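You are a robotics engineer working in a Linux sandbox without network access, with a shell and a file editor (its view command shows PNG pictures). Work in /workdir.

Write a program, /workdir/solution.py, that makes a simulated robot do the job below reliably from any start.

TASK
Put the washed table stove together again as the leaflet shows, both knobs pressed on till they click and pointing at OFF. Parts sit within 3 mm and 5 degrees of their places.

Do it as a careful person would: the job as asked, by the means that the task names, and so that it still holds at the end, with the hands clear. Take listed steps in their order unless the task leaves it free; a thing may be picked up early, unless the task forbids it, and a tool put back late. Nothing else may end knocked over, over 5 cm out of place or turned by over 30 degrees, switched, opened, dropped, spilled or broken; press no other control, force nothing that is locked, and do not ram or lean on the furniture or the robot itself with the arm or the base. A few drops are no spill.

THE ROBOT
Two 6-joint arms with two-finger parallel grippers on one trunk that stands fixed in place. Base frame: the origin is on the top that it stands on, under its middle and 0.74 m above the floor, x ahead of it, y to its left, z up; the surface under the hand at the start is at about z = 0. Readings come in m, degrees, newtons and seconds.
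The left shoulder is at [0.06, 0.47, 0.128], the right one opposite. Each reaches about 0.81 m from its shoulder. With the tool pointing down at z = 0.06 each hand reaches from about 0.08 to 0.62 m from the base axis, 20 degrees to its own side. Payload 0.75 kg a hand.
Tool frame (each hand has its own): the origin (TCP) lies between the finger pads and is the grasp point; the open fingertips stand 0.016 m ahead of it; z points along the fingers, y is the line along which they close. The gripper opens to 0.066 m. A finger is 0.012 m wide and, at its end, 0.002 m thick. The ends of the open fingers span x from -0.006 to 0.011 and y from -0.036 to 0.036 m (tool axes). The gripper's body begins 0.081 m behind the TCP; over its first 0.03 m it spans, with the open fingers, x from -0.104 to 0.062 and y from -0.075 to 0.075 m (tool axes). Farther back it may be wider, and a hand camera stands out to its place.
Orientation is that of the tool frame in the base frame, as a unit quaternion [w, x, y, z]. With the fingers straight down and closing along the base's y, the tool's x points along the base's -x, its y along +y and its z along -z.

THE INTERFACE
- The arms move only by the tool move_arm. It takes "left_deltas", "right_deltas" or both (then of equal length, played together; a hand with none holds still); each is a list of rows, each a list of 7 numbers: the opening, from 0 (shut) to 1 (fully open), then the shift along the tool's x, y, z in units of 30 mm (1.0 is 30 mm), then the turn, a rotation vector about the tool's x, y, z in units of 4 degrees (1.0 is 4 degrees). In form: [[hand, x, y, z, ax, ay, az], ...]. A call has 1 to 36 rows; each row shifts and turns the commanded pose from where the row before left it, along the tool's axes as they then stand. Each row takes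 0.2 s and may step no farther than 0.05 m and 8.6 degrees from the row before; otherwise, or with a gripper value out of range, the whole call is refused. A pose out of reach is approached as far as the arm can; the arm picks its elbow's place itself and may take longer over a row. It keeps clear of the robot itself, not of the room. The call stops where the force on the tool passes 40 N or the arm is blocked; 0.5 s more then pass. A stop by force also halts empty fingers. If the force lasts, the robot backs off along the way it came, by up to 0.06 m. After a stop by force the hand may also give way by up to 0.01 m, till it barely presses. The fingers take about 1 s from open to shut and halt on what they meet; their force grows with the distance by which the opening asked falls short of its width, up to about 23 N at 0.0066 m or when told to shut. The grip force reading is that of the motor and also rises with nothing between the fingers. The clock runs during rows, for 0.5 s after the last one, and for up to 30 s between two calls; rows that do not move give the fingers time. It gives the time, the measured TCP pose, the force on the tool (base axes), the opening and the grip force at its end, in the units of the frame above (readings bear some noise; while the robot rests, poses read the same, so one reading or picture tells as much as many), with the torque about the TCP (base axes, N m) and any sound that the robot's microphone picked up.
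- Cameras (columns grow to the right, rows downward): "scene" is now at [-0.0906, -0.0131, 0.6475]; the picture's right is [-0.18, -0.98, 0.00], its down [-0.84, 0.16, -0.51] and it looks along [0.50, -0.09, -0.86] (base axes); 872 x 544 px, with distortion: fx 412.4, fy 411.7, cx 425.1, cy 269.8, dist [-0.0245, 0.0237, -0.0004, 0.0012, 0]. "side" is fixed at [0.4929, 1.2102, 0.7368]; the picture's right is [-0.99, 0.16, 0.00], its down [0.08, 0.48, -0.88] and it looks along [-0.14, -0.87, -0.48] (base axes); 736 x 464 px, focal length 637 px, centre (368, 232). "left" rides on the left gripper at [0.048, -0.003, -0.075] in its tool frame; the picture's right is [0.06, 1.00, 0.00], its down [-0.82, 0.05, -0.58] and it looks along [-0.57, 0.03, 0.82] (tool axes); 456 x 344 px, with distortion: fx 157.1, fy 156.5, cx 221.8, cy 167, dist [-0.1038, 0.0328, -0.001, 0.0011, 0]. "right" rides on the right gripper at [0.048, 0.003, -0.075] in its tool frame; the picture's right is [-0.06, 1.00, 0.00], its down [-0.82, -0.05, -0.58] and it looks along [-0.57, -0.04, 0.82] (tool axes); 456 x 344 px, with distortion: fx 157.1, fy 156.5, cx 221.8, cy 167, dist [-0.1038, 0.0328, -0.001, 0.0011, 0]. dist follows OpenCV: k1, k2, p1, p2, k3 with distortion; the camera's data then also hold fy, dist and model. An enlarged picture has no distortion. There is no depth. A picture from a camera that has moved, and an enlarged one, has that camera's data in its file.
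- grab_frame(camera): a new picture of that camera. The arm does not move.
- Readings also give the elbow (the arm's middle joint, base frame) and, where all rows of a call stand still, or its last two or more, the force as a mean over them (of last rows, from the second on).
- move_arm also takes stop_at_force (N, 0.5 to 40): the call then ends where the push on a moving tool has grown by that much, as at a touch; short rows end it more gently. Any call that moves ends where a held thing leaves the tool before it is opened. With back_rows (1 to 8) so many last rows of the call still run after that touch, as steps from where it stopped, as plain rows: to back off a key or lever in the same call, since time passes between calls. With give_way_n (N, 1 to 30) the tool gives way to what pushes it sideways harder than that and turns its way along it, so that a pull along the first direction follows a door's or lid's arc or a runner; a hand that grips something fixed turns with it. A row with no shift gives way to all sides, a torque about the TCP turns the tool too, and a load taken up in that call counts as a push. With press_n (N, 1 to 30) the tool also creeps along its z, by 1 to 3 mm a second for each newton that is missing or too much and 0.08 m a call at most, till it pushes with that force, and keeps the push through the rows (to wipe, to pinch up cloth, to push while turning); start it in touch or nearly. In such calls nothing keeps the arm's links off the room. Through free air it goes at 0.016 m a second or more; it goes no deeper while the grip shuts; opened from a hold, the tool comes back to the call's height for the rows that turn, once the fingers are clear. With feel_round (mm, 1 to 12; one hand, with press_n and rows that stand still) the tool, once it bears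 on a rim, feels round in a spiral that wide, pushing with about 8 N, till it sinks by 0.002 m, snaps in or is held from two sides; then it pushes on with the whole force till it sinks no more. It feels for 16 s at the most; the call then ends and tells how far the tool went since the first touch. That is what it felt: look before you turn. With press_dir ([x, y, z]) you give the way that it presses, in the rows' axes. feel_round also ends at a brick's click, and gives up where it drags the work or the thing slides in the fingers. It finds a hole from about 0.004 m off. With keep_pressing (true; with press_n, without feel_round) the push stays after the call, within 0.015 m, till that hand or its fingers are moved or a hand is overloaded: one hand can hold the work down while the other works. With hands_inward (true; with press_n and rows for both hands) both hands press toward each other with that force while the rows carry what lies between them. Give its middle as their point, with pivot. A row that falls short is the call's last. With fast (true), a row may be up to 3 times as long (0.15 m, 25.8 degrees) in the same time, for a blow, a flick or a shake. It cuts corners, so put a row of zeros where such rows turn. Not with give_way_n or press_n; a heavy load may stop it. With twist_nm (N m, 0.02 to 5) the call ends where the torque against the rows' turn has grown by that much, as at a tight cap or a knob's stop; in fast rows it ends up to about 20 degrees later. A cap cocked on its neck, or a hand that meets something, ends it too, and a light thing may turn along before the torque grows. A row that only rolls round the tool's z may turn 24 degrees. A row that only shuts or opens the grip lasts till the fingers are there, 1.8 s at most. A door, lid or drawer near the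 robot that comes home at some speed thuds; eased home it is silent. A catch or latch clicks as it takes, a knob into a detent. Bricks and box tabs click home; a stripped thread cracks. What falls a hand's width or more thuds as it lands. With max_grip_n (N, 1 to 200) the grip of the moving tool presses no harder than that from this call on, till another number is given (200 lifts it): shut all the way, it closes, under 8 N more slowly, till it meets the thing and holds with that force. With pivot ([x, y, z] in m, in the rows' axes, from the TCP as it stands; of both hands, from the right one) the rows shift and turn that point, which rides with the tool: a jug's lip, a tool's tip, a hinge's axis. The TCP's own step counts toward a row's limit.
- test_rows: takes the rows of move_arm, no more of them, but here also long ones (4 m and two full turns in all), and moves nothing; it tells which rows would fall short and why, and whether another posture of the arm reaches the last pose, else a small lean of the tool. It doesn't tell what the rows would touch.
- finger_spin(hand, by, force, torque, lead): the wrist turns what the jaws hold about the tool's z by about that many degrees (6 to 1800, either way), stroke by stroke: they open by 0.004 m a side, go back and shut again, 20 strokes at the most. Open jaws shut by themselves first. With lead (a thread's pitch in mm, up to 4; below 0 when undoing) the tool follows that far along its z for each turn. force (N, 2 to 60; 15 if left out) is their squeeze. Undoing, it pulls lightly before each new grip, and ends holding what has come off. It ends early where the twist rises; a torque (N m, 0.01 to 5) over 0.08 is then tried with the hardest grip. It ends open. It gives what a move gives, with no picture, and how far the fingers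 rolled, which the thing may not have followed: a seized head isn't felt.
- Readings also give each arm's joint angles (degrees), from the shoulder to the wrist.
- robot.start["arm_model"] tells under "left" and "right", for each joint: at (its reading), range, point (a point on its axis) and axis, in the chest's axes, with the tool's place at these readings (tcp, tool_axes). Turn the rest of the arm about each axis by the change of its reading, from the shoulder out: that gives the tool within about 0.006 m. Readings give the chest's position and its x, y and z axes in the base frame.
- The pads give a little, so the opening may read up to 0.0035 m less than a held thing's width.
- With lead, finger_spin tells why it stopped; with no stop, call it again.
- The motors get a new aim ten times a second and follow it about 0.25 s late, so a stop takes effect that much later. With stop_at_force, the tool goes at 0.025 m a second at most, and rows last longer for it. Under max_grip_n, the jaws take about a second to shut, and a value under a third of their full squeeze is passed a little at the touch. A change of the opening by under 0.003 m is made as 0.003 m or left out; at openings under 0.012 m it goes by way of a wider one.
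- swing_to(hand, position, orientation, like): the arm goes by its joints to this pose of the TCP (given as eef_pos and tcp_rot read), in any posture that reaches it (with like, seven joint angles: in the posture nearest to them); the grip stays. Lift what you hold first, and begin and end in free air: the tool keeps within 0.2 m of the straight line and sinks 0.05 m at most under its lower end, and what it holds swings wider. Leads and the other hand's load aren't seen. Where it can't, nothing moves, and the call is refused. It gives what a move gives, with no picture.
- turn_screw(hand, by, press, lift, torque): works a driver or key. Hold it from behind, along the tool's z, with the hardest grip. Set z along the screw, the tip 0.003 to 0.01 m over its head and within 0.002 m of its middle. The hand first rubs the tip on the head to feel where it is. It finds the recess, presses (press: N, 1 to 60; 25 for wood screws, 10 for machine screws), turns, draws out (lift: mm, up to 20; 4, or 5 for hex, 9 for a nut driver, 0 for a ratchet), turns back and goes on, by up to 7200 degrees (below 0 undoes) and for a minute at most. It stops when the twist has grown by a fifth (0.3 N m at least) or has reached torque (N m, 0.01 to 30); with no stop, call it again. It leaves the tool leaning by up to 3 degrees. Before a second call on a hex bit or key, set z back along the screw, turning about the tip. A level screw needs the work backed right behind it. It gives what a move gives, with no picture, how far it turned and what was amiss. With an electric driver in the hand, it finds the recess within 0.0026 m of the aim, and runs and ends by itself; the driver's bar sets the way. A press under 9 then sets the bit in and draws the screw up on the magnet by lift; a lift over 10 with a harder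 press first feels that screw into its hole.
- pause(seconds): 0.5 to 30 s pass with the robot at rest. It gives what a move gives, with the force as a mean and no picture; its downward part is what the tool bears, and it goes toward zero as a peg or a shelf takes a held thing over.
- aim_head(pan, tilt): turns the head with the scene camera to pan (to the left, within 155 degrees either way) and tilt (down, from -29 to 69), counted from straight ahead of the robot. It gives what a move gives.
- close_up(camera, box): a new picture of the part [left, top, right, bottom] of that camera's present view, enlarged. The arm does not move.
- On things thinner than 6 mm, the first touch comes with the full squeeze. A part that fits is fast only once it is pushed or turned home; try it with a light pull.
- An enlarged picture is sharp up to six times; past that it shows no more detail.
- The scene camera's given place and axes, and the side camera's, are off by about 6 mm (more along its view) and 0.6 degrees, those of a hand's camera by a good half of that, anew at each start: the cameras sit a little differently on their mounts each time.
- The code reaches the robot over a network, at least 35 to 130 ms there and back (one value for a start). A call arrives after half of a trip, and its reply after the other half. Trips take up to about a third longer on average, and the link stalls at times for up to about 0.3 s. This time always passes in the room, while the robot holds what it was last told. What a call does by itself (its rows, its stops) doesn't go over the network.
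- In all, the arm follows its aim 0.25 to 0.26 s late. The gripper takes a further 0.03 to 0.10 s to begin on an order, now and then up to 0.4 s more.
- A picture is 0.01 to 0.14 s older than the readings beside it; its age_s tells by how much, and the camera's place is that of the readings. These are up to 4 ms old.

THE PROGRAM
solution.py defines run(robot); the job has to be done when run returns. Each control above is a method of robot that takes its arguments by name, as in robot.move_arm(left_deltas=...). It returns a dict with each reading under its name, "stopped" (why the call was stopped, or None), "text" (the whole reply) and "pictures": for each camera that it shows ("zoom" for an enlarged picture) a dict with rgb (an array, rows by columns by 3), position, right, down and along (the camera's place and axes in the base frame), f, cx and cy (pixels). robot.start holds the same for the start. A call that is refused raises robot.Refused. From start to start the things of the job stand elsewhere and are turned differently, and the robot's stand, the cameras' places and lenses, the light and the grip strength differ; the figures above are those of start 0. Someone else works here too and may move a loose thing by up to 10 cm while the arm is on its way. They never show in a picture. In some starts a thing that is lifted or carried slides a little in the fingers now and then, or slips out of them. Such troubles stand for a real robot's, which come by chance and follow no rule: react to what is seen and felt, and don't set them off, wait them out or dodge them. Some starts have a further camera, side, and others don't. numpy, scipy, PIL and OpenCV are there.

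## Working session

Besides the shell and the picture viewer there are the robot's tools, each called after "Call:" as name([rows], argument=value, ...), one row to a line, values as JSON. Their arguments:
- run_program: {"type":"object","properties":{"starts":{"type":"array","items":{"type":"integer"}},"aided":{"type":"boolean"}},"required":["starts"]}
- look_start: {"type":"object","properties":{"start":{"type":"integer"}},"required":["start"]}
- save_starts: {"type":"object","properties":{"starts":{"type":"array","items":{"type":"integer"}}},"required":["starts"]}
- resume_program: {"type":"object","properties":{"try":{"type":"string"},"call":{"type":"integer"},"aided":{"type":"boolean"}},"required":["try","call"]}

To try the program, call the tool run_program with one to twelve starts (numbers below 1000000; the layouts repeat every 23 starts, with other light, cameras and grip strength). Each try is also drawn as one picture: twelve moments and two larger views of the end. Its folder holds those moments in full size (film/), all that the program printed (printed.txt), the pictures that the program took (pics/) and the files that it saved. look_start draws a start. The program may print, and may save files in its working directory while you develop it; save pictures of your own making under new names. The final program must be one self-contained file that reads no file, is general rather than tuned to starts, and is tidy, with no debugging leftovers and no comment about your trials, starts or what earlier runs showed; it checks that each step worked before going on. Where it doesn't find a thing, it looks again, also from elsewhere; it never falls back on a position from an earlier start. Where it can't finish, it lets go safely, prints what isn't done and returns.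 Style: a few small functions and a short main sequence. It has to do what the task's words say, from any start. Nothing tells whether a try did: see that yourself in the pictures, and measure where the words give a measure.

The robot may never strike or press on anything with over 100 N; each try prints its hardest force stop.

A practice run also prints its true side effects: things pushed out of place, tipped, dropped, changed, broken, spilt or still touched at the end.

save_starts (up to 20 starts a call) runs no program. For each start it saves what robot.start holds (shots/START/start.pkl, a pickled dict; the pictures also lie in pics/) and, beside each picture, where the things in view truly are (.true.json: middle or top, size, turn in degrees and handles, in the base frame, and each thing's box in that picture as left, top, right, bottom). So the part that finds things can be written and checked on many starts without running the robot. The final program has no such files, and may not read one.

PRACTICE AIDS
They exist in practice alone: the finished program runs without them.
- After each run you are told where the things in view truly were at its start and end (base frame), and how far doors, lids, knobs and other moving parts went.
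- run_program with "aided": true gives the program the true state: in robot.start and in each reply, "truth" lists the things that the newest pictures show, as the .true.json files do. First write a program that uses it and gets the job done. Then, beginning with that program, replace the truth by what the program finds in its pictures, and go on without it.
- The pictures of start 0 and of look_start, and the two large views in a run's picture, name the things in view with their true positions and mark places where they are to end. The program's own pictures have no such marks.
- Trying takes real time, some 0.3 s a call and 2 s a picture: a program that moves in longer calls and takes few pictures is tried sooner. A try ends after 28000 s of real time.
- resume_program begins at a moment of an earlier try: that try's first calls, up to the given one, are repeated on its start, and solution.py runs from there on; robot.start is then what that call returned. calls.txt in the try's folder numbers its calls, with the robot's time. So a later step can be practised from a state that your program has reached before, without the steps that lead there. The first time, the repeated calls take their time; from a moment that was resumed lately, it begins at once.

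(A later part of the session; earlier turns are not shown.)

```bash
cd /workdir; cat src/50_bench.py src/60_plan.py
```

```text
# ---------------------------------------------------------------- the bench and the way through it

ROOMY, CLUTTER_HEIGHT, CRUISE, HOVER = 25 * MM, 80 * MM, 0.13, 55
ARM_BASE = Shape(tube(0, 112, 0, 10), tube(0, 75, 0, 80), tube(0, 50, 80, 150))
POLE = Shape(tube(0, 45, 0, 70), hull([(x - z / 4, y, z) for x in (-22, 22) for y in (-22, 22) for z in (0, 600)]))
CORNER = Shape(block((100, 700, 300), (200, 1400, 600)), block((-600, -100, 300), (1200, 200, 600)),
               block((-600, 0, 330), (1200, 100, 60)))


def down(x, y, z, yaw, lean=0):
    """The tool pointing down at a place, its fingers leaning toward the direction yaw."""
    return shift(x, y, z) @ turn("z", yaw) @ turn("y", 180 - lean)


def raised(pose, height):
    return shift(z=height * MM) @ pose


def backed(tool, distance):
    return tool @ shift(z=-distance * MM)


def entry(tool):
    """The pose from which the tool comes in along its axis, above the low things on the table."""
    return backed(tool, max((CRUISE - tool[2, 3]) / -tool[2, 2] / MM, HOVER))


class Bench:
    """What is known of the table, and moves of the arms that keep clear of it all."""

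    def __init__(self, robot):
        self.robot, self.arms = robot, [Arm(robot, side) for side in ("left", "right")]
        self.fixtures = [(POLE, np.eye(4))] + [(ARM_BASE, shift(*arm.shoulder[:2])) for arm in self.arms]
        self.stove, self.parts, self.clutter = None, [], KDTree(np.zeros((0, 2)))

    def put_stove(self, pose):
        self.stove = level(pose, 0)
        for part in self.parts:
            if part.seat is not None:
                part.pose = self.stove @ part.kind.seats()[part.seat]

    def open_seats(self, kind):
        taken = [part.seat for part in self.parts if part.kind is kind]
        return [seat for seat in range(len(kind.spots)) if seat not in taken]

    def obstacles(self, skip):
        """Shapes with their poses and the margins that their uncertain places call for."""
        found = [(shape, pose, 5 * MM) for shape, pose in self.fixtures]
        if self.stove is not None:
            found.append((BODY, self.stove, -2 * MM))
            found.append((STOVE, self.stove, -2 * MM))
        return found + [(part.kind.shape, part.pose, (5 if part.seat is None else -2) * MM)
                        for part in self.parts if part is not skip]

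    def clearance(self, arm, postures, opening, skip=None, load=None):
        """The least room round the arm, and round its fingers with the load's points, in each posture."""
        tips = fingers(round(opening, 3)).edges[::9, :3]
        if load is not None:
            tips = np.vstack([tips, load])
        groups = UPPER_BALLS, FOREARM_BALLS, np.vstack([HAND_BALLS, np.pad(tips, ((0, 0), (0, 1)))])
        frames = arm.origin @ np.array([arm.links(q + arm.offsets) for q in postures])
        upper, forearm, hand = (carry(frames[:, k], group[:, :3]) for k, group in enumerate(groups))
        own = norm(hand[:, :, None] - upper[:, None], axis=-1) - groups[2][:, 3:] - UPPER_BALLS[:, 3]
        points = np.concatenate([upper[:, 2:], forearm, hand], 1)
        radii = np.vstack(groups)[2:, 3]
        room = points[..., 2] + 5 * MM
        for shape, pose, margin in self.obstacles(skip):
            room = np.minimum(room, shape.distance(carry(inv(pose), points), 0.075) - margin)
        aside = self.clutter.query(points[..., :2], distance_upper_bound=0.075)[0]
        clutter = np.hypot(aside, np.maximum(points[..., 2] - CLUTTER_HEIGHT, 0))
        room = np.minimum(room - radii, np.maximum(clutter - radii, MM))
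        return np.column_stack([np.minimum(room[:, radii > 0].min(1), own.min((1, 2))), room[:, radii == 0].min(1)])

    def costs(self, arm, tools, opening, skip=None, load=None):
        """How awkward each row of tool poses is for the arm; infinite where it cannot take them."""
        postures = np.array([[arm.joints_for(tool) for tool in row] for row in tools])
        fits = ((postures > JOINT_LOW) & (postures < JOINT_HIGH)).all((1, 2))
        costs = np.full(len(tools), np.inf)
        if fits.any():
            q = postures[fits]
            room = self.clearance(arm, q.reshape(-1, 6), opening, skip, load).reshape(len(q), -1, 2)
            tight = (np.clip(1 - room / ROOMY, 0, 1) ** 2 * [6, 3] + np.where(room > 0, 0, np.inf)).sum(2)
            strain = (np.maximum(60 - q[..., 2], 0) / 20) ** 2 + (q[..., 3] / 40) ** 2 + (q[..., 5] / 150) ** 2
            costs[fits] = (tight + strain).mean(1)
        return costs

    def route(self, arm, goal):
        """The shortest free path to the goal's joint angles, directly or by way of raised postures."""
        load = None if arm.load is None else carry(arm.hold, arm.load.kind.shape.edges[::7, :3])
        opening, ends = max(arm.width, arm.opening), (arm.joints, goal)
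        places = np.array([arm.tool_at(q)[:3, 3] for q in ends])
        slack = self.clearance(arm, ends, opening, arm.load, load) - MM

        @functools.cache
        def is_free(start, end):
            postures = np.linspace(start, end, 2 * len(arm.sweep(start, end)) + 1)
            away = norm(np.array([arm.tool_at(q)[:3, 3] for q in postures])[:, None] - places, axis=2)
            needed = np.minimum((slack + 0.1 * away[..., None]).min(1), 15 * MM)
            return np.all(self.clearance(arm, postures, opening, arm.load, load) > needed)

        def stops(near, far):
            poses = [down(arm.shoulder[0] + r, arm.shoulder[1], z, 0, lean)
                     for r, lean in ((0.26, 0), (0.36, 0), (0.46, 0), (0.56, 20)) for z in (0.17, 0.24)]
            return [near] + [arm.inverse(pose) + (near + share * (far - near)) * [1, 0, 0, 0, 0, 1]
                             for pose in poses for share in (0, 0.4)]

        routes = [(ends[0], a, b, goal) for a in stops(*ends) for b in stops(*ends[::-1])]
        for route in sorted(routes, key=lambda route: norm(np.diff(route, axis=0) * [1, 1, 1, .5, .5, .2], axis=1).sum()):
            legs = [(tuple(a), tuple(b)) for a, b in zip(route, route[1:]) if a is not b]
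            if all(is_free(*leg) for leg in legs):
                return [q for leg in legs for q in arm.sweep(*leg)]
        raise Trouble(f"the {arm.side} arm has no free way")

    def travel(self, arm, tool):
        arm.bias = np.zeros(6)
        arm.follow(self.route(arm, arm.joints_for(tool)))

    def park(self, arm):
        self.travel(arm, down(0.3, arm.shoulder[1] * 0.88, 0.36, 0))


# ---------------------------------------------------------------- planning

RELAY_COST = 5


@dataclass
class Move:
    """One arm takes a part with its tool at take (in the part's axes) and puts it down at goal."""
    cost: float
    arm: Arm
    grasp: Grasp
    take: np.ndarray
    goal: np.ndarray
    final: bool


def grasp_costs(bench, part, pose, turns):
    """For each arm and grasp, a row of costs with the part at this pose in so many even turns."""
    table = []
    for arm, grasp in itertools.product(bench.arms, part.kind.grasps):
        tools = [pose @ turn("z", 360 * k / turns) @ grasp.tool for k in range(turns)]
        rows = [(tool, raised(tool, part.kind.lead + 20), entry(tool)) for tool in tools]
        table.append(bench.costs(arm, rows, grasp.opening, part) + grasp.cost / 2)
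    return np.array(table)


def best_move(bench, part, starts, ends, goal, extra=0.0):
    totals, step = starts.min(1) + ends.min(1), 360 / part.kind.turns
    k = totals.argmin()
    arm, grasp = list(itertools.product(bench.arms, part.kind.grasps))[k]
    before, after = step * starts[k].argmin(), step * ends[k].argmin()
    return Move(totals[k] + extra, arm, grasp, turn("z", before) @ grasp.tool,
                goal @ turn("z", after - before), extra == 0)


def free_spots(bench, part):
    """A few clear places on the table that lie within the reach of both arms, if there are such."""
    places = np.pad(grid(np.arange(0.12, 0.56, 0.02), np.arange(-0.4, 0.41, 0.02)), ((0, 0), (0, 1)))
    room = np.min([shape.distance(carry(inv(pose), places + 10 * MM * UP), 0.2)
                   for shape, pose, _ in bench.obstacles(part)], axis=0) - part.kind.shape.reach
    stretch = np.max([norm(places[:, :2] - arm.shoulder[:2], axis=1) for arm in bench.arms], axis=0)
    clear, spots = room > 0.015, []
    for place in places[clear][np.argsort((stretch - 2 * np.minimum(room, 0.05))[clear])]:
        if len(spots) < 5 and all(norm(place - spot[:3, 3]) > 0.06 for spot in spots):
            spots.append(shift(*place))
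    return spots


def plan(bench, part, goal):
    """The next move toward the goal: straight there, or to a spot from where it is within reach."""
    turns = part.kind.turns
    starts, ends = (grasp_costs(bench, part, pose, turns) for pose in (part.pose, goal))
    moves = [best_move(bench, part, starts, ends, goal)]
    for spot in free_spots(bench, part) if moves[0].cost > 1.5 * RELAY_COST else []:
        for k, costs in enumerate(grasp_costs(bench, part, spot, ROUND).reshape(len(starts), turns, -1).T):
            onward = (costs.min(0) + ends.min(1)).min() + RELAY_COST
            moves.append(best_move(bench, part, starts, costs.T, spot @ turn("z", 360 * k / ROUND), onward))
    return min(moves, key=lambda move: move.cost)
```

```bash
cd /workdir; cat src/70_skills.py src/80_survey.py
```

```text
# ---------------------------------------------------------------- measuring with a hand's camera

def surround(pose, radius, height):
    angles = np.linspace(0, 2 * np.pi, 12, endpoint=False)
    return carry(pose, np.array([(radius * np.cos(a), radius * np.sin(a), z) for a in angles for z in (0, height)]))


def screens(bench, skip=None):
    return [(BODY, bench.stove)] + [(part.kind.shape, part.pose) for part in bench.parts if part is not skip]


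def part_spread(part, side, height, lean):
    """The doubt in a part's pose; a round part's turn does not matter."""
    return side, side, height, lean, lean, 0 if part.kind.turns == ROUND else max(lean, side / 2)


def measure(bench, arm, part, pose, side, height, lean, view=None):
    """The pose of a part that is expected near the given one, or None if it is not there."""
    shape = part.kind.shape
    view = view or arm.look(surround(pose, shape.reach + (2 * side + 3) * MM, shape.high[2]), screens(bench, part))
    match = fit(view, shape, pose, part_spread(part, side, height, lean))
    return match.pose if match.share > 0.35 else None


def measure_stove(bench, view, side, lean):
    view.screens = [screen for screen in view.screens if screen[0] is not BODY]
    match = fit(view, STOVE, bench.stove, (side, side, side / 2, lean, lean, lean))
    if match.share < 0.3:
        raise Trouble("the stove is not where it was")
    return match.pose


def calibrate(bench, arm):
    """Learn the arm's true pose from a few views of the stove."""
    arm.grip(OPEN)
    arm.find_fingers()
    way = bench.stove[:2, 3] - arm.shoulder[:2]
    bearing = np.degrees(np.arctan2(way[1], way[0]))
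    for reach, z, roll, lean in ((0.40, 0.21, 0, 0), (0.48, 0.18, 70, 0), (0.50, 0.19, -50, 15)):
        place = arm.shoulder[:2] + unit(way) * min(reach, norm(way) - 0.02)
        bench.travel(arm, down(*place, z, bearing, lean) @ turn("z", roll))
        view = arm.look(carry(bench.stove, STOVE.edges[::20, :3]))
        doubt = (8, 2.5) if not arm.sightings else (3, 1)
        for _ in range(2):
            view.pose = bench.stove @ inv(measure_stove(bench, view, *doubt)) @ view.pose
            view.screens = [(fingers(arm.width), view.pose @ inv(arm.mount))]
        arm.calibrate(view.pose)


# ---------------------------------------------------------------- picking and placing

def pick(bench, part, move):
    arm = move.arm
    arm.grip(move.grasp.opening)
    bench.travel(arm, entry(part.pose @ move.take))
    for distance, doubt in ((None, (10, 1.5, 1)), (22, (2, 1, 1))):
        if distance: arm.glide(backed(part.pose @ move.take, distance), 15)
        pose = measure(bench, arm, part, part.pose, *doubt)
        if pose is None:
            raise Trouble(f"the {part.kind.name} is not where it was")
        part.pose = pose
    tool = part.pose @ move.take
    for distance in (12, 5, 0):
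        arm.glide(backed(tool, distance), 5, free=distance > 0)
    arm.grip(0)
    arm.load, arm.hold, part.seat = part, inv(arm.tool) @ part.pose, None
    arm.glide(raised(arm.tool, part.kind.lead + 20))
    check_hold(bench, arm)
    arm.glide(entry(tool), 20)


def check_hold(bench, arm, view=None):
    part = arm.load
    pose = measure(bench, arm, part, arm.tool @ arm.hold, 2, 2, 3, view)
    if pose is None:
        raise Trouble(f"the {part.kind.name} is not in the fingers")
    part.pose, arm.hold = pose, inv(arm.tool) @ pose


def sight_goal(bench, arm, goal):
    """Measure the load and the stove in one picture; gives the tool's pose that seats the load."""
    part = arm.load
    shape = part.kind.shape
    points = [surround(arm.tool @ arm.hold, shape.reach + 5 * MM, shape.high[2]), surround(goal, 0.085, 0)]
    view = arm.look(np.vstack(points), screens(bench, part))
    check_hold(bench, arm, view)
    view.screens.append((shape, part.pose))
    return measure_stove(bench, view, 1.5, 0.3) @ inv(bench.stove) @ goal @ inv(arm.hold)


def place(bench, part, move):
    arm, lead = move.arm, part.kind.lead
    tool = move.goal @ inv(arm.hold)
    bench.travel(arm, entry(tool))
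    for height in (22, 7):
        arm.glide(raised(tool, lead + height), 12)
        if move.final:
            tool = sight_goal(bench, arm, move.goal)
    arm.settle(raised(tool, lead + 1.5), 0.4)
    arm.glide(raised(tool, 0.3), 2, free=False)
    note('down', untwist(inv(tool) @ arm.tool))
    if part.kind.turns == 1 and move.final:
        press(arm)
    arm.grip(move.grasp.opening)
    arm.load, part.pose = None, move.goal
    arm.glide(backed(arm.tool, HOVER), 8)
    pose = measure(bench, arm, part, part.pose, 2, 3, 3)
    note('rest', None if pose is None else untwist(inv(move.goal) @ pose))
    arm.glide(entry(tool), 20)


def press(arm):
    direction = (inv(arm.tool)[:3, :3] @ -UP).tolist()
    arm.send([arm.command] * 15, press_n=20, press_dir=direction)
    note('press', arm.reply["text"])


# ---------------------------------------------------------------- the survey

HEAD = np.array([-0.09, 0.0, 0.645])
CELL = np.array([0.26, 0.28])
CELLS = grid(0.34 + CELL[0] * np.arange(-1, 2), -0.07 + CELL[1] * np.arange(-2, 3))
SEARCH_ORDER = sorted(KINDS, key=lambda kind: -kind.shape.reach)


def head_view(robot, place, radius):
    """An enlarged picture from the head camera of the table round a place."""
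    sight = np.r_[place, 0] - HEAD
    pan, dip = np.degrees([np.arctan2(sight[1], sight[0]), np.arctan2(-sight[2], norm(sight[:2]))])
    robot.aim_head(pan=float(pan), tilt=float(min(dip, 68.5)))
    lens = robot.start["pictures"]["scene"]
    size = np.array(lens["rgb"].shape[1::-1])
    half = size * min(lens["f"] * radius * -sight[2] / (sight @ sight) / size[1], 0.5)
    reply = robot.close_up(camera="scene", box=[int(v) for v in (*(size / 2 - half), *(size / 2 + half))])
    return View(reply["pictures"]["zoom"], camera_pose(reply["pictures"]["zoom"]))


def patch(middle, size, step):
    """Places on the table, step millimetres apart."""
    return grid(*(np.arange(m - s / 2, m + s / 2, step * MM) for m, s in zip(middle, size)), [0.0])


def scan(view, shape, yaws, places, step, keep):
    """The best few matches of a shape that stands level on one of the places, turned by one of the yaws."""
    found, poses = [], []
    for yaw in yaws:
        pose = shift(*places.mean(0)) @ turn("z", yaw)
        guesses = np.tile(pose, (len(places), 1, 1))
        guesses[:, :3, 3] = places
        edges = shape.outline(carry(inv(pose), view.pose[None, :3, 3])[0])
        scores = view.scores(edges, pose, guesses, 0.55 * step * view.scale(pose), 60)
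        found += [(scores[k], guesses[k].copy()) for k in np.argsort(-scores)[:60]]
    for _, pose in sorted(found, key=lambda item: -item[0]):
        if len(poses) < keep and all(norm((pose - other)[:3, 3]) > 0.02 for other in poses):
            poses.append(pose)
    return [fit(view, shape, pose, (step / 2, step / 2, 0, 0, 0, np.ptp(yaws) / len(yaws) / 2)) for pose in poses]


def find_stove(bench):
    for place, radius in (((0.3, -0.07), 0.45), ((0.3, 0.15), 0.5), ((0.3, -0.3), 0.5)):
        view = head_view(bench.robot, place, radius)
        body = best(scan(view, BODY, np.arange(0, 180, 5), patch(place, (0.4, 0.5), 12), 12, 3))
        flips = [body.pose @ turn("z", flip) for flip in (0, 180)]
        if bench.stove is not None:
            flips = [min(flips, key=lambda pose: abs(wrap(heading(pose) - heading(bench.stove))))]
        stove = best([fit(view, STOVE, pose, (4, 4, 0, 0, 0, 1)) for pose in flips])
        if stove.share > 0.45 or bench.stove is not None and body.share > 0.45:
            return stove.pose
    raise Trouble("the stove is not to be seen")


def find_leaflet(bench):
    view = head_view(bench.robot, (0.7, -0.07), 0.7)
    leaflet = best(scan(view, LEAFLET, np.arange(-102, -77, 3), patch((0.62, -0.07), (0.3, 0.6), 10), 10, 3))
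    bench.fixtures.append((LEAFLET, leaflet.pose))


def map_room(bench, views):
    """Find the walls and other people's things where the table does not have the colour of wood."""
    places = patch(CELLS.mean(0), (1.0, 1.6), 5)
    nearest = norm(places[:, None, :2] - CELLS, axis=2).argmin(1)
    colours = np.zeros(places.shape)
    for k, view in enumerate(views):
        colours[nearest == k] = view.sample(view.colour, view.pixels(np.eye(4), places[nearest == k])[None])[0]
    places = places.reshape(len(np.unique(places[:, 0])), -1, 3)
    redness = np.log((colours[:, 0] + 8) / (colours[:, 1] + 8)).reshape(places.shape[:2])
    wood = redness > np.percentile(redness, 80) - 0.115
    x, y, _ = np.moveaxis(places, 2, 0)
    back, side = x[wood.mean(1) > 0.2].max(), y[:, wood[x[:, 0] > 0.2].mean(0) > 0.3].min()
    patches = label(binary_opening(~wood & (x > 0) & (x < back - 0.02) & (y > side + 0.02), np.ones((5, 5))))[0]
    known = np.min([shape.distance(carry(inv(pose), places.reshape(-1, 3) + 10 * MM * UP), 0.02)
                    for shape, pose, _ in bench.obstacles(None)], axis=0).reshape(x.shape) < 0.01
    bench.clutter = KDTree(places[(patches > 0) & ~np.isin(patches, patches[known]), :2])
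    bench.fixtures.append((CORNER, shift(back, side)))


def find_parts(bench, kind, sights):
    """Add the loose parts of a kind that these views of cells show."""
    shape, matches = kind.shape, []

    def vacant(places):
        return np.all([norm(places[:, :2] - part.pose[:2, 3], axis=1) > 0.8 * (shape.high[0] + part.kind.shape.high[0])
                       for part in bench.parts] + [np.ones(len(places))], axis=0)

    yaws = [0] if kind.turns == ROUND else np.arange(0, 360 / kind.turns, np.degrees(6 * MM / shape.reach))
    for view, cell in sights:
        places = patch(cell, CELL, 4)
        places[BODY.distance(carry(inv(bench.stove), places + 0.03 * UP), 0.01) < 0, 2] = TOP * MM
        if vacant(places).any():
            matches += scan(view, shape, yaws, places[vacant(places)], 4, 2)
    for match in sorted(matches, key=lambda match: -match.share):
        missing = len(kind.spots) - sum(part.kind is kind for part in bench.parts)
        if missing and match.share > 0.55 and vacant(match.pose[None, :3, 3])[0]:
            bench.parts.append(Part(kind, match.pose))


def survey(bench):
    """Find the stove and all loose parts with the head camera; gives its views of the cells."""
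    for arm in bench.arms:
        bench.park(arm)
    bench.parts = [part for part in bench.parts if part.seat is not None]
    bench.put_stove(find_stove(bench))
    views = [head_view(bench.robot, cell, 0.36) for cell in CELLS]
    for kind in SEARCH_ORDER:
        if bench.open_seats(kind):
            find_parts(bench, kind, zip(views, CELLS))
    return views
```

```bash
cd /workdir; cat rec.py trace.py dev.py t5.py; cat ba3.py a23.py
```

```text
import pickle, time, traceback
class Rec:
    """dev only: records every call"""
    def __init__(s, robot):
        s._r=robot; s.start=robot.start; s.Refused=robot.Refused; s.log=[('start',{},robot.start)]; s.truth={}
        s.note(robot.start)
    def note(s, r):
        s.last_truth=r.get('truth',[])
    def __getattr__(s, name):
        def call(**k):
            try: r=getattr(s._r,name)(**k)
            except s.Refused as e:
                s.log.append((name,k,('refused',str(e)))); raise
            s.log.append((name,k,r)); s.note(r); return r
        return call
    def save(s, **extra):
        pickle.dump((s.log,extra),open('log.pkl','wb'))
def truth_pose(t, z=None):
    P=shift(t['centre'][0],t['centre'][1],t['foot_top_z'][0] if z is None else z)@turn('z',t['yaw'])
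    return P@shift(y=-.009) if t['name']=='table stove' else P
np.set_printoptions(precision=2,suppress=True,linewidth=170,floatmode='fixed',sign=' ')
# dev only: logging wrappers
import sys
LOG=[]; ROB=[None]
def note(*a): print(f"[{len(ROB[0].log)-1}]",*a,flush=True)
_fit=fit; _View=View.__init__
def _init(self,picture,*a,**k):
    _View(self,picture,*a,**k); self.rgb=picture['rgb']; self.n=len(ROB[0].log)-1; self.items=[]
View.__init__=_init
def shape_name(shape):
    for k in KINDS:
        if k.shape is shape: return k.name
    return 'stove' if shape is STOVE else 'other'
def draw(view):
    k=2 if view.size[0]<600 else 1
    im=cv2.resize(view.rgb,None,fx=k,fy=k,interpolation=cv2.INTER_CUBIC)
    for px,col in zip(view.items,itertools.cycle([(0,255,0),(255,0,0),(0,128,255),(255,0,255)])):
        for u in px: cv2.circle(im,(int(((u[0]+.5)*k-.5)*16),int(((u[1]+.5)*k-.5)*16)),11,col,-1,cv2.LINE_AA,4)
    cv2.imwrite(f'o{view.n:04d}.jpg',im[...,::-1],[1,88])
def fit(view,shape,pose,spread):
    m=_fit(view,shape,pose,spread)
    view.items.append(view.pixels(m.pose,view.outline(shape,m.pose)[0])); draw(view)
    LOG.append((view.n,shape_name(shape),view.pose.copy(),pose,m.pose,m.share,m.count,spread))
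    note('  fit',shape_name(shape),f'{m.share:.2f} {m.count}',untwist(inv(pose)@m.pose),'at',m.pose[:3,3]*1000,f'{heading(m.pose):.1f}')
    return m
def state(b):
    return dict(stove=b.stove,parts=[(KINDS.index(p.kind),p.pose,p.seat) for p in b.parts],
      arms=[dict({k:getattr(a,k) for k in('offsets','origin','sightings','bias','way','opening','hold','command','mount')},load=None if a.load is None else b.parts.index(a.load)) for a in b.arms])
STATES={}
def checkpoint(b):
    STATES[len(ROB[0].log)-1]=state(b); note('checkpoint')
def truth_all(robot):
    return [t for t in robot.start.get('truth',[])]
TRACK=[]
_follow=Arm.follow
def follow(self,path,free=True):
    q0,b0,w0=self.joints,self.bias,self.way
    try: _follow(self,path,free)
    finally:
        TRACK.append(dict(n=len(ROB[0].log)-1,side=self.side,q0=q0,goal=path[-1],q=self.joints,cmd=self.command,bias=b0,way0=w0,way=self.way,free=free,load=self.load and self.load.kind.name,path=np.array(path)))
        if VERBOSE: note('    move',len(path),(self.tool-self.tool_at(path[-1]))[:3,3]*1000,self.joints-path[-1],self.way.astype(int))
Arm.follow=follow; VERBOSE=False
def restore(b,st,arms_only=False):
    b.stove=st['stove']; b.parts=[Part(KINDS[k],p,s) for k,p,s in st['parts']]
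    for a,d in zip(b.arms,st['arms']):
        for k,v in d.items():
            if k=='load': a.load=None if v is None else b.parts[v]
            elif not arms_only or k in('offsets','origin','sightings','mount'): setattr(a,k,v)
def pristine(robot,s):
    """on resume robot.start lacks pictures"""
    robot.start=dict(robot.start); robot.start['pictures']=pickle.load(open(f'/workdir/shots/{s}/start.pkl','rb'))['pictures']
import json,glob,time
class R: pass
def true_things(s):
    T={}
    for f in sorted(glob.glob(f'/workdir/shots/{s}/pics/*.true.json')):
        for t in json.load(open(f))['things']: T[(t['name'],tuple(t['centre']))]=t
    return list(T.values())
def fill(b,things):
    names={k.name:k for k in KINDS}; b.parts=[]
    for t in things:
        if t['name']=='table stove': b.stove=truth_pose(t,0)
        elif t['name'] in names: b.parts.append(Part(names[t['name']],truth_pose(t,0)))
        elif t['name']=='leaflet': b.fixtures.append((LEAFLET,truth_pose(t,0)))
        elif t['name']=='lamp lens':
            b.fixtures.append((Shape(block((0,0,38),(50,130,76))),truth_pose(t,0)))
            b.fixtures.append((CORNER,shift(t['centre'][0]+.3,t['centre'][1]-1.19)))
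def aided_survey(b):
    for arm in b.arms: b.park(arm)
    T={}
    for pan in (22,-25):
        b.robot.aim_head(pan=pan,tilt=58)
        for t in b.robot.grab_frame(camera='scene')['truth']: T[t['name'],tuple(t['centre'])]=t
    keep=[p for p in b.parts if p.seat is not None]; del b.fixtures[3:]
    fill(b,list(T.values())); b.stove=b.stove@shift(y=-.0045)
    b.parts=keep+[p for p in b.parts if not any(q.kind is p.kind and norm((q.pose-p.pose)[:2,3])<.01 for q in keep)]
exec(open('/workdir/dev.py').read())
VERBOSE=True
def run(robot):
    robot=ROB[0]=Rec(robot)
    try:
        b=Bench(robot)
        for arm in b.arms: arm.anchor()
        aided_survey(b)
        for arm in b.arms: calibrate(b,arm); b.park(arm)
        for kind in KINDS[-2:]:
          for j in (0,1):
            for attempt in range(3):
                parts=[p for p in b.parts if p.kind is kind and p.seat is None]; seats=b.open_seats(kind)
                p=min(parts,key=lambda p:p.pose[1,3]); k=min(seats,key=lambda k:(b.stove@kind.seats()[k])[1,3]); s=b.stove@kind.seats()[k]
                checkpoint(b)
                m=plan(b,p,s); note('====',kind.name,m.arm.side,m.cost,m.final)
                try: pick(b,p,m)
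                except Trouble as e: note(e); m.arm.glide(entry(m.arm.tool)); aided_survey(b); continue
                note('width',m.arm.width); place(b,p,m); p.seat=k; p.pose=s
                b.park(m.arm); break
    except Exception: traceback.print_exc(file=sys.stdout)
    finally: robot.save(fits=LOG,states=STATES,track=TRACK); print('\n'*3000)
exec(open('lib.py').read())
def observations(runs,name):
    out=[]
    for run in runs:
        log,e=load(run)
        for n,nm,cam,prior,pose,share,count,spread in e['fits']:
            if nm!=name or share<.4 or log[n][0]!='close_up': continue
            side=log[n][1]['camera']
            if side=='scene': continue
            rep=[r for _,_,r in log[:n] if isinstance(r,dict) and side+'_grip_width' in r][-1]; w=rep[side+'_grip_width']
            st=[s for k,s in sorted(e['states'].items())][-1]; mount=st['arms'][side=='right']['mount']
            p=log[n][2]['pictures']['zoom']; v=View(p,cam,[(fingers(w),cam@inv(mount))]); v.rgb=p['rgb']; v.tag=(run[-10:],n)
            held=rep[side+'_gripper_force']>5
            kind=[k for k in KINDS if k.name==name][0]; z=None
            if not held: z=0 if pose[2,3]<.03 else (TOP+kind.height)*MM
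            out.append((v,pose if held else level(pose,z),held))
    return out
def optimise(make,P,sig,obs,round_=True,its=7):
    keys=list(P); x0=np.array([P[k] for k in keys],float); x=x0.copy(); sg=np.array([sig.get(k,1.) for k in keys])
    mk=lambda x:make(**dict(zip(keys,x)))
    sp=lambda held:np.array([3,3,3,3,3,3*(not round_)] if held else [3,3,.6,.3,.3,3*(not round_)])+1e-3
    poses=[o[1] for o in obs]
    for it in range(its):
        shape=mk(x); var=[mk(x+np.eye(len(x))[k]*.002) for k in range(len(x))]
        H=np.diag(sg**-2); g=-(x-x0)/sg**2; shares=[]
        for i,(v,prior,held) in enumerate(obs):
            m=refine(v,shape,poses[i],sp(held),prior); poses[i]=m.pose; shares.append(m.share)
            if held: continue
            eye=carry(inv(m.pose),v.pose[None,:3,3])[0]
            e=v.outline(shape,m.pose); px,ac=v.normals(m.pose,*e[:3]); win=[6,5,4,3,3,2,2][it]
            gaps,found=v.nearest_edges(px,ac,e[3],win); J=[]
            for s in var:
                q=v.pixels(m.pose,s.outline(eye)[0]); j=KDTree(q).query(px)[1]; d=((q[j]-px)*ac).sum(1)/.002; J.append(np.where(abs(d)<30,d,0))
            J=np.array(J).T; K=((v.pixels(m.pose@twist(np.eye(6)*.01),e[0])-px)*ac).sum(2).T/.01
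            w=found/(1+(gaps/(win/3))**2)*.25; vec=untwist(inv(prior)@m.pose)
            A=K.T*w@K+np.diag(sp(held)**-2); B=J.T*w@K
            H+=J.T*w@J-B@inv(A)@B.T; g+=J.T@(w*gaps)-B@inv(A)@(K.T@(w*gaps)-vec/sp(held)**2)
        x=x+np.clip(np.linalg.solve(H,g),-.8,.8)
    print({k:f'{a:.2f}±{b:.2f}' for k,a,b in zip(keys,x,np.sqrt(np.diag(inv(H))))})
    print(' shares',np.round(shares,2)); print(' dz',np.array([(p-o[1])[2,3]*1000 for p,o in zip(poses,obs)])); print(' tilt',np.array([tilt(p) for p in poses]))
    return mk(x),poses
def show(obs,shape,poses,idx,out='v/a.png'):
    mont([overlay(obs[i][0],[(shape,poses[i])],2) for i in idx],out,3,608)
exec(open('ba3.py').read())
runs=['runs/013_start3','runs/013_start17']
def knob(r,h,w,l,H,rad,mw,m0,m1,rt):
    return Shape(tube(0,r,0,h,tone=DARK,radius=.3),tube(0,rt,h,h+.1),block((0,0,(h+H-4)/2),(w,l,H-h+4),DARK,rad),
       block((0,(m0+m1)/2,H+.1),(mw,m1-m0,.3),BRIGHT))
obs=observations(runs,'stove knob')
s,p=optimise(knob,dict(r=17.8,h=12,w=11,l=34.5,H=27.5,rad=2.5,mw=3.1,m0=2,m1=15.2,rt=17.3),dict(H=.3),obs,False)
show(obs,s,p,[0,1,2,5,6,7,12,16,17])
obs=observations(runs,'knob bezel')
mont([overlay(o[0],[],2) for o in obs if not o[2]][:6],'v/b.png',3,500)
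```

```bash
cd /workdir; cat lib.py m.py; cat t4.py a22.py; ls runs; ls runs/009_start2 | head -30; cat runs/013_start3/printed.txt | grep -v '^$' | head -120
```

```text
import glob,sys,pickle
for f in sorted(glob.glob('/workdir/src/[0-9]*.py')): exec(compile(open(f).read(),f,'exec'))
exec(open('/workdir/rec.py').read())
from m import mont
def overlay(view,items,k=1):
    im=np.clip(np.exp(view.shade)-30,0,255).astype(np.uint8) if not hasattr(view,'rgb') else view.rgb
    im=cv2.resize(im,None,fx=k,fy=k,interpolation=cv2.INTER_CUBIC)
    for (shape,pose),col in zip(items,itertools.cycle([(0,255,0),(255,0,0),(0,128,255),(255,0,255)])):
        for u in view.pixels(pose,view.outline(shape,pose)[0]):
            cv2.circle(im,(int(((u[0]+.5)*k-.5)*16),int(((u[1]+.5)*k-.5)*16)),11,col,-1,cv2.LINE_AA,4)
    return im
def load(run): return pickle.load(open(run+'/log.pkl','rb'))
import sys
from PIL import Image, ImageDraw
def mont(fs,out,cols,w=None,labels=None):
    ims=[Image.open(f).convert('RGB') if isinstance(f,str) else (f if isinstance(f,Image.Image) else Image.fromarray(f)) for f in fs]
    if w: ims=[i.resize((w,int(i.height*w/i.width)),Image.LANCZOS) for i in ims]
    W=max(i.width for i in ims);H=max(i.height for i in ims)
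    o=Image.new('RGB',(W*cols,H*((len(ims)+cols-1)//cols)))
    for k,i in enumerate(ims):
        if labels: ImageDraw.Draw(i).text((3,3),str(labels[k]),fill=(255,0,255))
        o.paste(i,((k%cols)*W,(k//cols)*H))
    o.save(out)
if __name__=='__main__':
    mont(sys.argv[4:],sys.argv[1],int(sys.argv[2]),int(sys.argv[3]) or None,[f[-24:] for f in sys.argv[4:]])
exec(open('/workdir/dev.py').read())
def run(robot):
    robot=ROB[0]=Rec(robot)
    try:
        b=Bench(robot); fill(b,robot.start['truth'])
        print([p.kind.name for p in b.parts])
        for arm in b.arms:
            arm.anchor(); b.park(arm); calibrate(b,arm); note(arm.offsets,untwist(arm.origin)); b.park(arm)
        for kind in KINDS:
            checkpoint(b)
            parts=[p for p in b.parts if p.kind is kind]; seats=[b.stove@x for x in kind.seats()]
            parts.sort(key=lambda p:p.pose[1,3]); seats.sort(key=lambda s:s[1,3])
            for p,s in zip(parts,seats):
                m=plan(b,p,s); note('====',kind.name,m.arm.side,m.cost,m.final)
                pick(b,p,m); note('width',m.arm.width); place(b,p,m); p.seat=s
                b.park(m.arm)
    except Exception: traceback.print_exc(file=sys.stdout)
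    finally: robot.save(fits=LOG,states=STATES)
exec(open("lib.py").read())
import time
class R: pass
ims=[]
for s in map(int,sys.argv[1:]):
    d=pickle.load(open(f'runs/012_start{s}/heads.pkl','rb')); r=R(); r.start=pickle.load(open(f'shots/{s%23}/start.pkl','rb'))
    def head_view(robot,place,radius):
        k,p,P=min(d['views'],key=lambda v:norm(np.subtract(v[0][0],place))+abs(v[0][1]-radius)); v=View(p,P); v.rgb=p['rgb']; return v
    globals().update(head_view=head_view); Bench.park=lambda *a:None
    _best=best
    b=Bench(r); t0=time.time(); views=survey(b); t1=time.time(); find_leaflet(b); map_room(b,views)
    T={t['name']:t for t in d['things']}
    out=[f"{s} {t1-t0:.0f}s+{time.time()-t1:.0f} stove {untwist(inv(truth_pose(T['table stove'],0))@b.stove)[[0,1,5]]} n={len(b.parts)}"]
    if 'leaflet' in T: out.append(f"leaflet {untwist(inv(truth_pose(T['leaflet'],0))@b.fixtures[-2][1])[[0,1,5]]}")
    out.append(f"walls {(b.fixtures[-1][1][:2,3]-np.array(T['lamp lens']['centre'][:2]))}\n   ")
    for p in b.parts:
        t=min([t for t in d['things'] if t['name']==p.kind.name],key=lambda t:norm(t['centre'][:2]-p.pose[:2,3]))
        out.append(f"{p.kind.name.split()[-1][:3]} {norm(t['centre'][:2]-p.pose[:2,3])*1000:.0f}"+(f"/{wrap(t['yaw']-heading(p.pose),360/p.kind.turns):.0f}" if p.kind.turns<5 else ''))
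    print(*out,flush=True)
    v=head_view(r,(.7,-.07),.7); im=overlay(v,b.fixtures[-2:]+[(BODY,b.stove)]+[(p.kind.shape,p.pose) for p in b.parts])
    for u in v.pixels(np.eye(4),np.pad(b.clutter.data,((0,0),(0,1)))): cv2.circle(im,(int(u[0]),int(u[1])),1,(0,255,255),-1)
    cv2.imwrite(f'v/s{s}.png',im[...,::-1])
002_start0
003_start0
004_start1
004_start24
005_start17
006_start17
007_start1
007_start17
008_start2
009_start2
010_start2
011_start0
011_start1
011_start10
011_start12
011_start14
011_start17
011_start19
011_start3
011_start4
011_start6
011_start7
011_start8
012_start0
012_start11
012_start14
012_start18
012_start5
012_start6
012_start7
012_start9
013_start17
013_start3
calls.txt
film
film.png
log.pkl
o0004.jpg
o0006.jpg
o0008.jpg
o0010.jpg
o0015.jpg
o0017.jpg
o0019.jpg
o0021.jpg
o0026.jpg
o0028.jpg
o0034.jpg
o0038.jpg
o0040.jpg
o0048.jpg
o0054.jpg
o0056.jpg
o0062.jpg
o0066.jpg
o0068.jpg
o0075.jpg
o0081.jpg
o0083.jpg
o0089.jpg
o0093.jpg
o0095.jpg
o0103.jpg
[3]     move 16 [-0.80 -1.30  1.30] [-0.27 -0.06 -0.22 -0.09  0.14 -0.31] [ 1 -1  1  0  1  1]
[4]     move 6 [ 0.40  0.40 -0.40] [ 0.16  0.37 -0.25 -0.13  0.38 -0.12] [-1 -1 -1  0  1 -1]
[10]   fit other 0.68 100 [-2.67 -2.85 -3.75  0.05  0.07  0.33] at [ 301.17  409.75  364.55] 179.7
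[11]     move 13 [-0.64 -0.50  0.10] [-0.16  0.07 -0.11  0.10  0.10 -0.19] [-1  1  1  0 -1  1]
[12]   fit stove 0.86 605 [-2.96 -8.35 -0.19 -1.83 -0.00 -0.56] at [293.02  12.81  -0.19] -87.6
[12]   fit stove 0.86 605 [-0.00 -0.01  0.00 -0.01  0.00 -0.00] at [ 301.51   10.29    0.00] -87.0
[13]     move 11 [-0.70  1.17 -1.95] [-0.03  0.03  0.32  0.04  0.09  0.12] [ 1  1 -1 -1  1  1]
[14]   fit stove 0.86 532 [-0.41  0.60 -0.19 -0.03 -0.02 -0.09] at [302.10  10.74  -0.19] -87.1
[14]   fit stove 0.86 532 [-0.00  0.00 -0.00  0.00  0.00  0.00] at [301.52  10.29  -0.00] -87.0
[15]     move 19 [-0.04 -0.34 -0.81] [-0.06  0.15 -0.09  0.11  0.05 -0.35] [ 1 -1  1 -1 -1 -1]
[16]   fit stove 0.84 555 [-0.48  0.13 -0.03 -0.02  0.13  0.10] at [301.62  10.78  -0.03] -86.9
[16]   fit stove 0.84 554 [-0.00  0.00 -0.00 -0.00 -0.00 -0.00] at [301.52  10.29  -0.00] -87.0
[17]     move 16 [-0.25 -1.54  0.89] [-0.25 -0.02 -0.17 -0.16  0.01 -0.17] [ 1 -1  1 -1  1  1]
[19]   fit other 0.64 103 [-1.69 -0.07  3.35 -0.45 -0.05 -0.27] at [ 300.89 -413.86  359.15] -179.5
[20]     move 14 [-1.30 -0.46 -0.30] [ 0.14  0.09 -0.06 -0.01  0.38  0.11] [ 1  1 -1  0 -1 -1]
[21]   fit stove 0.83 577 [-1.86  0.70  1.01  1.17 -0.22  1.68] at [ 302.12   12.19    1.01] -85.3
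[21]   fit stove 0.83 578 [ 0.00 -0.00  0.00  0.00 -0.00 -0.00] at [ 301.52   10.29    0.00] -87.0
[22]     move 11 [-0.60 -1.81 -1.07] [-0.06 -0.01  0.22  0.07  0.33  0.04] [ 1  1 -1 -1  1  1]
[23]   fit stove 0.85 547 [ 0.36  0.04 -0.20 -0.06  0.01  0.05] at [301.57   9.93  -0.20] -86.9
[23]   fit stove 0.85 548 [-0.00  0.00 -0.00 -0.00  0.00  0.00] at [301.52  10.29  -0.00] -87.0
[24]     move 19 [ 0.56 -0.13 -0.50] [ 0.01  0.20 -0.24 -0.18  0.28  0.41] [ 1 -1  1 -1 -1 -1]
[25]   fit stove 0.88 491 [-0.16  0.52 -0.42  0.08 -0.05 -0.07] at [302.03  10.48  -0.42] -87.1
[25]   fit stove 0.88 491 [ 0.00  0.00 -0.00  0.00 -0.00 -0.00] at [301.52  10.29  -0.00] -87.0
[26]     move 18 [ 0.29 -0.95  0.97] [-0.04  0.05 -0.25 -0.27  0.13 -0.12] [-1 -1  1 -1  1  1]
[26] checkpoint
[26] ==== knob bezel right 1.7867019825724948 True
[28]     move 11 [ 1.34  0.65  2.45] [-0.01 -0.18 -0.40  0.14  0.18 -0.21] [-1  1  1 -1  1 -1]
[29]   fit knob bezel 0.81 92 [-1.57  1.19 -1.88  0.13  0.20 -0.00] at [ 272.52 -485.09   -1.88] -39.0
[30]     move 7 [ 0.04 -0.04 -0.05] [-0.11 -0.03  0.02  0.11 -0.07 -0.01] [-1  1  1 -1 -1  1]
[31]   fit knob bezel 0.81 84 [ 0.56 -0.51  0.95 -0.10 -0.07 -0.00] at [ 272.64 -485.85   -0.93] -39.0
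[32]     move 2 [-0.68 -1.04 -0.59] [-0.09  0.15  0.05 -0.20  0.06 -0.02] [-1  1  1 -1 -1  1]
[33]     move 2 [ 1.37  0.59  0.80] [ 0.18  0.14 -0.36 -0.04  0.30  0.11] [-1  1  1 -1 -1  1]
[34]     move 2 [-0.92  0.85 -0.25] [ 0.32 -0.05  0.17 -0.09 -0.01  0.26] [-1  1  1 -1 -1  1]
[36]     move 5 [-3.36 -0.47 -2.27] [-0.01 -0.09  0.69 -0.05 -0.30 -0.20] [-1 -1 -1  1  1 -1]
[37]   fit knob bezel 0.86 92 [-1.33 -0.43  1.99 -1.21  0.05  0.00] at [ 267.91 -485.85   39.82] -38.7
[38]     move 5 [-0.85  0.14 -1.02] [-0.12 -0.01  0.20  0.22 -0.12 -0.12] [ 1 -1 -1  1  1  1]
[38] width 0.0448
[39]     move 15 [-1.96 -0.49 -0.33] [ 0.22  0.07  0.02 -0.01  0.34 -0.13] [ 1  1 -1  1  1  1]
[40]     move 2 [ 0.88  2.12 -0.96] [ 0.04  0.44 -0.53 -0.09  0.01  0.10] [-1 -1  1  1 -1  1]
[41]   fit knob bezel 0.91 97 [ 0.14  0.07 -0.56  0.28  0.12  0.00] at [222.57 -84.90 101.48] -27.0
[41]   fit stove 0.84 83 [-0.19  0.01  0.57  0.12  0.00  0.14] at [ 301.52   10.49    0.57] -86.9
[42]     move 2 [ 0.64 -0.65  2.84] [-0.20 -0.36 -0.01  0.18  0.16  0.17] [-1  1  1  1 -1  1]
[43]   fit knob bezel 0.90 94 [ 0.07  0.06 -0.15  0.47 -0.71  0.00] at [222.30 -87.59  91.04] -27.3
[43]   fit stove 0.85 95 [ 0.05 -0.07  0.58  0.12 -0.03  0.15] at [ 301.45   10.24    0.58] -86.9
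[44]     move 1 [-0.15 -0.94 -1.71] [ 0.10 -0.01  0.37 -0.27 -0.25 -0.05] [-1  1 -1  1  1 -1]
[45]     move 1 [ 0.15 -0.93 -0.39] [-0.03  0.04  0.06 -0.09  0.15 -0.26] [-1  1 -1  1  1 -1]
[46]     move 1 [ 0.37  0.88  0.51] [-0.10 -0.10  0.01  0.21 -0.27 -0.05] [-1  1  1  1 -1  1]
[47]     move 1 [ 0.76  0.47  1.10] [-0.09 -0.09 -0.11  0.05 -0.04  0.14] [ 1  1  1 -1 -1  1]
[48]     move 12 [-0.13  0.06 -0.48] [ 0.07  0.13 -0.10 -0.11  0.11  0.09] [ 1  1  1 -1 -1  1]
[48] down [-0.04  0.14  0.18  0.14  0.14  0.01]
[50]     move 7 [-2.11 -1.58 -1.82] [ 0.21 -0.25  0.80 -0.07 -0.33  0.00] [ 1  1 -1 -1  1  1]
[51]   fit knob bezel 0.71 79 [-0.38 -0.07 -2.26  0.24 -1.79  0.00] at [221.13 -86.92  57.74] -27.0
[51] rest [-0.38 -0.07 -2.26  0.24 -1.79  0.00]
[52]     move 1 [-0.62  1.13 -0.39] [ 0.18  0.53 -0.71 -0.11  0.65  0.23] [-1  1 -1  1  1  1]
[53]     move 16 [ 0.39 -0.45  1.68] [ 0.00  0.06 -0.41 -0.17  0.14 -0.16] [-1 -1  1 -1  1  1]
[53] checkpoint
[53] ==== knob bezel left 1.2296146489735347 True
[55]     move 8 [-0.10 -0.79 -0.86] [-0.15 -0.00  0.18 -0.04 -0.27 -0.26] [ 1  1  1 -1 -1  1]
[56]   fit knob bezel 0.75 86 [ 2.00  1.77 -3.02 -0.65  0.44  0.00] at [315.39 442.81  -3.02] -68.0
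[57]     move 7 [ 2.52  0.94  1.75] [ 0.38  0.12 -0.58 -0.21  0.40  0.65] [ 1  1  1 -1 -1  1]
[58]   fit knob bezel 0.94 107 [-0.33 -1.11  2.27  0.26 -0.24 -0.00] at [314.28 442.69  -0.73] -68.0
[59]     move 3 [-0.69 -0.58  0.10] [-0.13 -0.23  0.25 -0.02 -0.20 -0.28] [-1  1  1 -1 -1 -1]
[60]     move 2 [ 0.03 -0.08  0.51] [ 0.02 -0.12  0.00 -0.06  0.04  0.04] [ 1  1  1 -1 -1  1]
[61]     move 2 [ 0.85 -0.07 -0.28] [-0.03  0.27 -0.26  0.06  0.15 -0.06] [ 1  1  1 -1 -1  1]
[63]     move 5 [-2.38  0.90 -3.01] [-0.06  0.24  0.46  0.33 -0.25 -0.57] [ 1 -1 -1 -1  1  1]
[64]   fit knob bezel 0.82 93 [-0.22 -0.24  0.52 -0.02 -0.10 -0.00] at [ 311.48  443.77   37.82] -67.7
[65]     move 4 [-0.44  0.38  0.43] [-0.16  0.14 -0.21  0.33  0.46 -0.19] [ 1 -1 -1 -1  1  1]
[65] width 0.0448
[66]     move 14 [-1.07  0.84 -1.95] [-0.09  0.20  0.10 -0.02  0.20 -0.22] [-1  1 -1 -1  1  1]
[67]     move 1 [ 0.81 -1.36  2.10] [ 0.04 -0.10 -0.29 -0.02 -0.03  0.12] [ 1  1  1 -1 -1  1]
[68]   fit knob bezel 0.69 78 [ 0.12  0.02 -0.17 -0.50  0.15  0.00] at [ 212.56   97.14  104.90] -132.1
[68]   fit stove 0.79 188 [-0.47 -0.66  0.05 -0.29  0.02  0.02] at [ 300.84   10.73    0.05] -87.0
[69]     move 2 [ 0.55 -0.28  0.01] [-0.01  0.08 -0.12  0.15  0.03 -0.05] [ 1  1  1 -1 -1  1]
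[70]   fit knob bezel 0.69 78 [-0.08 -0.13  0.32 -0.81 -0.12  0.00] at [ 211.92   99.01   88.83] -132.0
[70]   fit stove 0.77 177 [-0.33 -0.25  0.34 -0.03 -0.16 -0.11] at [ 301.25   10.61    0.34] -87.1
[71]     move 1 [ 0.45  0.54 -0.70] [ 0.25  0.22 -0.17 -0.36  0.33  0.30] [-1 -1  1  1 -1 -1]
[72]     move 1 [ 0.10 -0.31  0.27] [-0.06 -0.06  0.04  0.12 -0.14 -0.25] [-1 -1  1  1 -1 -1]
[73]     move 1 [ 0.19 -0.21  0.18] [-0.02 -0.16  0.20  0.07 -0.36  0.06] [-1  1  1 -1 -1  1]
[74]     move 12 [-0.09 -1.01  0.69] [-0.14  0.18 -0.42  0.16  0.38 -0.15] [-1  1  1 -1 -1  1]
[74] down [-0.95 -0.38 -0.98 -0.13  0.15  0.05]
[76]     move 7 [-2.20  0.82 -2.26] [-0.30  0.08  0.33  0.12 -0.01 -0.35] [-1 -1 -1 -1  1  1]
[77]   fit knob bezel 0.62 71 [ 0.99  1.48 -2.84  0.27 -0.51  0.00] at [ 212.20   96.99   57.16] -132.0
[77] rest [ 0.99  1.48 -2.84  0.27 -0.51  0.00]
[78]     move 1 [ 0.15 -0.05  0.13] [ 0.01  0.19 -0.29  0.02  0.38 -0.21] [ 1 -1  1 -1 -1  1]
[79]     move 15 [-0.45 -0.83 -1.11] [-0.24 -0.08  0.31  0.04 -0.13 -0.42] [ 1 -1 -1 -1  1 -1]
[79] checkpoint
[79] ==== stove knob right 0.4473151376273167 True
[81]     move 11 [-0.88 -1.27  0.13] [-0.26  0.04 -0.08  0.18  0.37 -0.29] [-1  1 -1 -1 -1 -1]
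[82]   fit stove knob 0.61 54 [-0.37 -1.84  0.71 -0.91  0.32  0.69] at [ 461.85 -468.12    0.71] -163.3
[83]     move 6 [ 2.35  0.20  1.60] [ 0.05 -0.07 -0.24 -0.06 -0.24 -0.13] [-1  1  1  1 -1 -1]
[84]   fit stove knob 0.53 45 [ 0.63  0.73  1.18 -0.20 -0.91 -0.34] at [ 461.46 -469.03    1.87] -163.6
[85]     move 3 [-0.24  1.31 -0.96] [ 0.13  0.08  0.09  0.14 -0.12  0.11] [-1  1  1  1 -1  1]
[86]     move 2 [-0.14 -0.11  1.54] [-0.06 -0.08 -0.21  0.11  0.45  0.07] [-1  1  1 -1 -1  1]
[87]     move 2 [ 0.34 -0.33 -1.15] [-0.09  0.26 -0.15  0.10  0.06  0.06] [-1  1  1 -1 -1  1]
[89]     move 4 [-2.52 -1.01 -3.64] [-0.01  0.21  0.47 -0.30 -0.15  0.04] [-1 -1 -1 -1  1  1]
[90]   fit stove knob 0.63 52 [ 0.84  1.63  0.85  0.22 -0.43  0.72] at [ 458.36 -471.98   31.11] -162.8
[91]     move 4 [ 0.45  1.23 -0.41] [ 0.15 -0.04  0.13  0.05 -0.31  0.03] [-1 -1 -1  1  1  1]
[91] width 0.0338
[92]     move 16 [-1.39 -0.22  2.69] [ 0.14 -0.42  0.08  0.06  0.06  0.00] [ 1 -1 -1  1  1 -1]
[93]     move 2 [-0.12  0.11 -1.38] [-0.04  0.26 -0.10  0.14  0.13 -0.13] [-1  1  1  1 -1 -1]
[94]   fit stove knob 0.49 38 [-0.98 -0.10 -1.71  0.89  0.11 -0.20] at [221.12 -86.06  99.93] -87.2
[94]   fit stove 0.87 105 [ 0.58 -0.07 -0.24 -0.16 -0.07  0.05] at [301.47   9.71  -0.24] -87.0
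[95]     move 1 [ 0.41  0.13 -0.24] [ 0.17 -0.07  0.14 -0.46 -0.29  0.38] [-1  1  1  1 -1 -1]
[96]   fit stove knob 0.49 38 [-0.80  0.26 -1.18  1.14  0.07 -0.84] at [222.61 -86.64  86.68] -87.9
[96]   fit stove 0.87 108 [ 0.27  0.07 -0.00 -0.23 -0.07  0.02] at [301.61  10.03  -0.00] -87.0
[97]     move 1 [ 0.22 -1.50 -2.02] [-0.17  0.05  0.34  0.14 -0.11 -0.09] [-1  1 -1  1  1 -1]
[98]     move 1 [ 0.12 -0.70  0.58] [-0.12  0.03 -0.16  0.13  0.40 -0.09] [ 1  1 -1 -1 -1  1]
[99]     move 1 [ 0.25  0.69  0.78] [-0.05  0.03 -0.20  0.13  0.08 -0.03] [ 1  1  1 -1 -1  1]
[100]     move 1 [ 0.15  0.46 -0.75] [ 0.14  0.01  0.13 -0.29 -0.33 -0.04] [ 1  1  1 -1 -1  1]
[101]     move 7 [-0.70  0.86  1.97] [ 0.12 -0.22 -0.07  0.04 -0.01 -0.11] [ 1  1  1 -1 -1  1]
[101] down [-0.90  0.74 -2.25  0.11 -0.29 -0.22]
[102] press time: 181.1
left_eef_pos: [0.2951, 0.4131, 0.3638]
left_tcp_rot: [-0.005, 0.01, 1.0, -0.013]
left_ft_force: [2.0, 0.0, 0.7]
left_mean force: [1.39, -0.6, 0.31]
left_torque: [0.02, -0.04, -0.02]
left_grip_width: 0.0658
left_gripper_force: 0.1
left_joint angles: [12.3, -16.3, 0.0, 80.5, 1.8, 116.1, 11.9]
```

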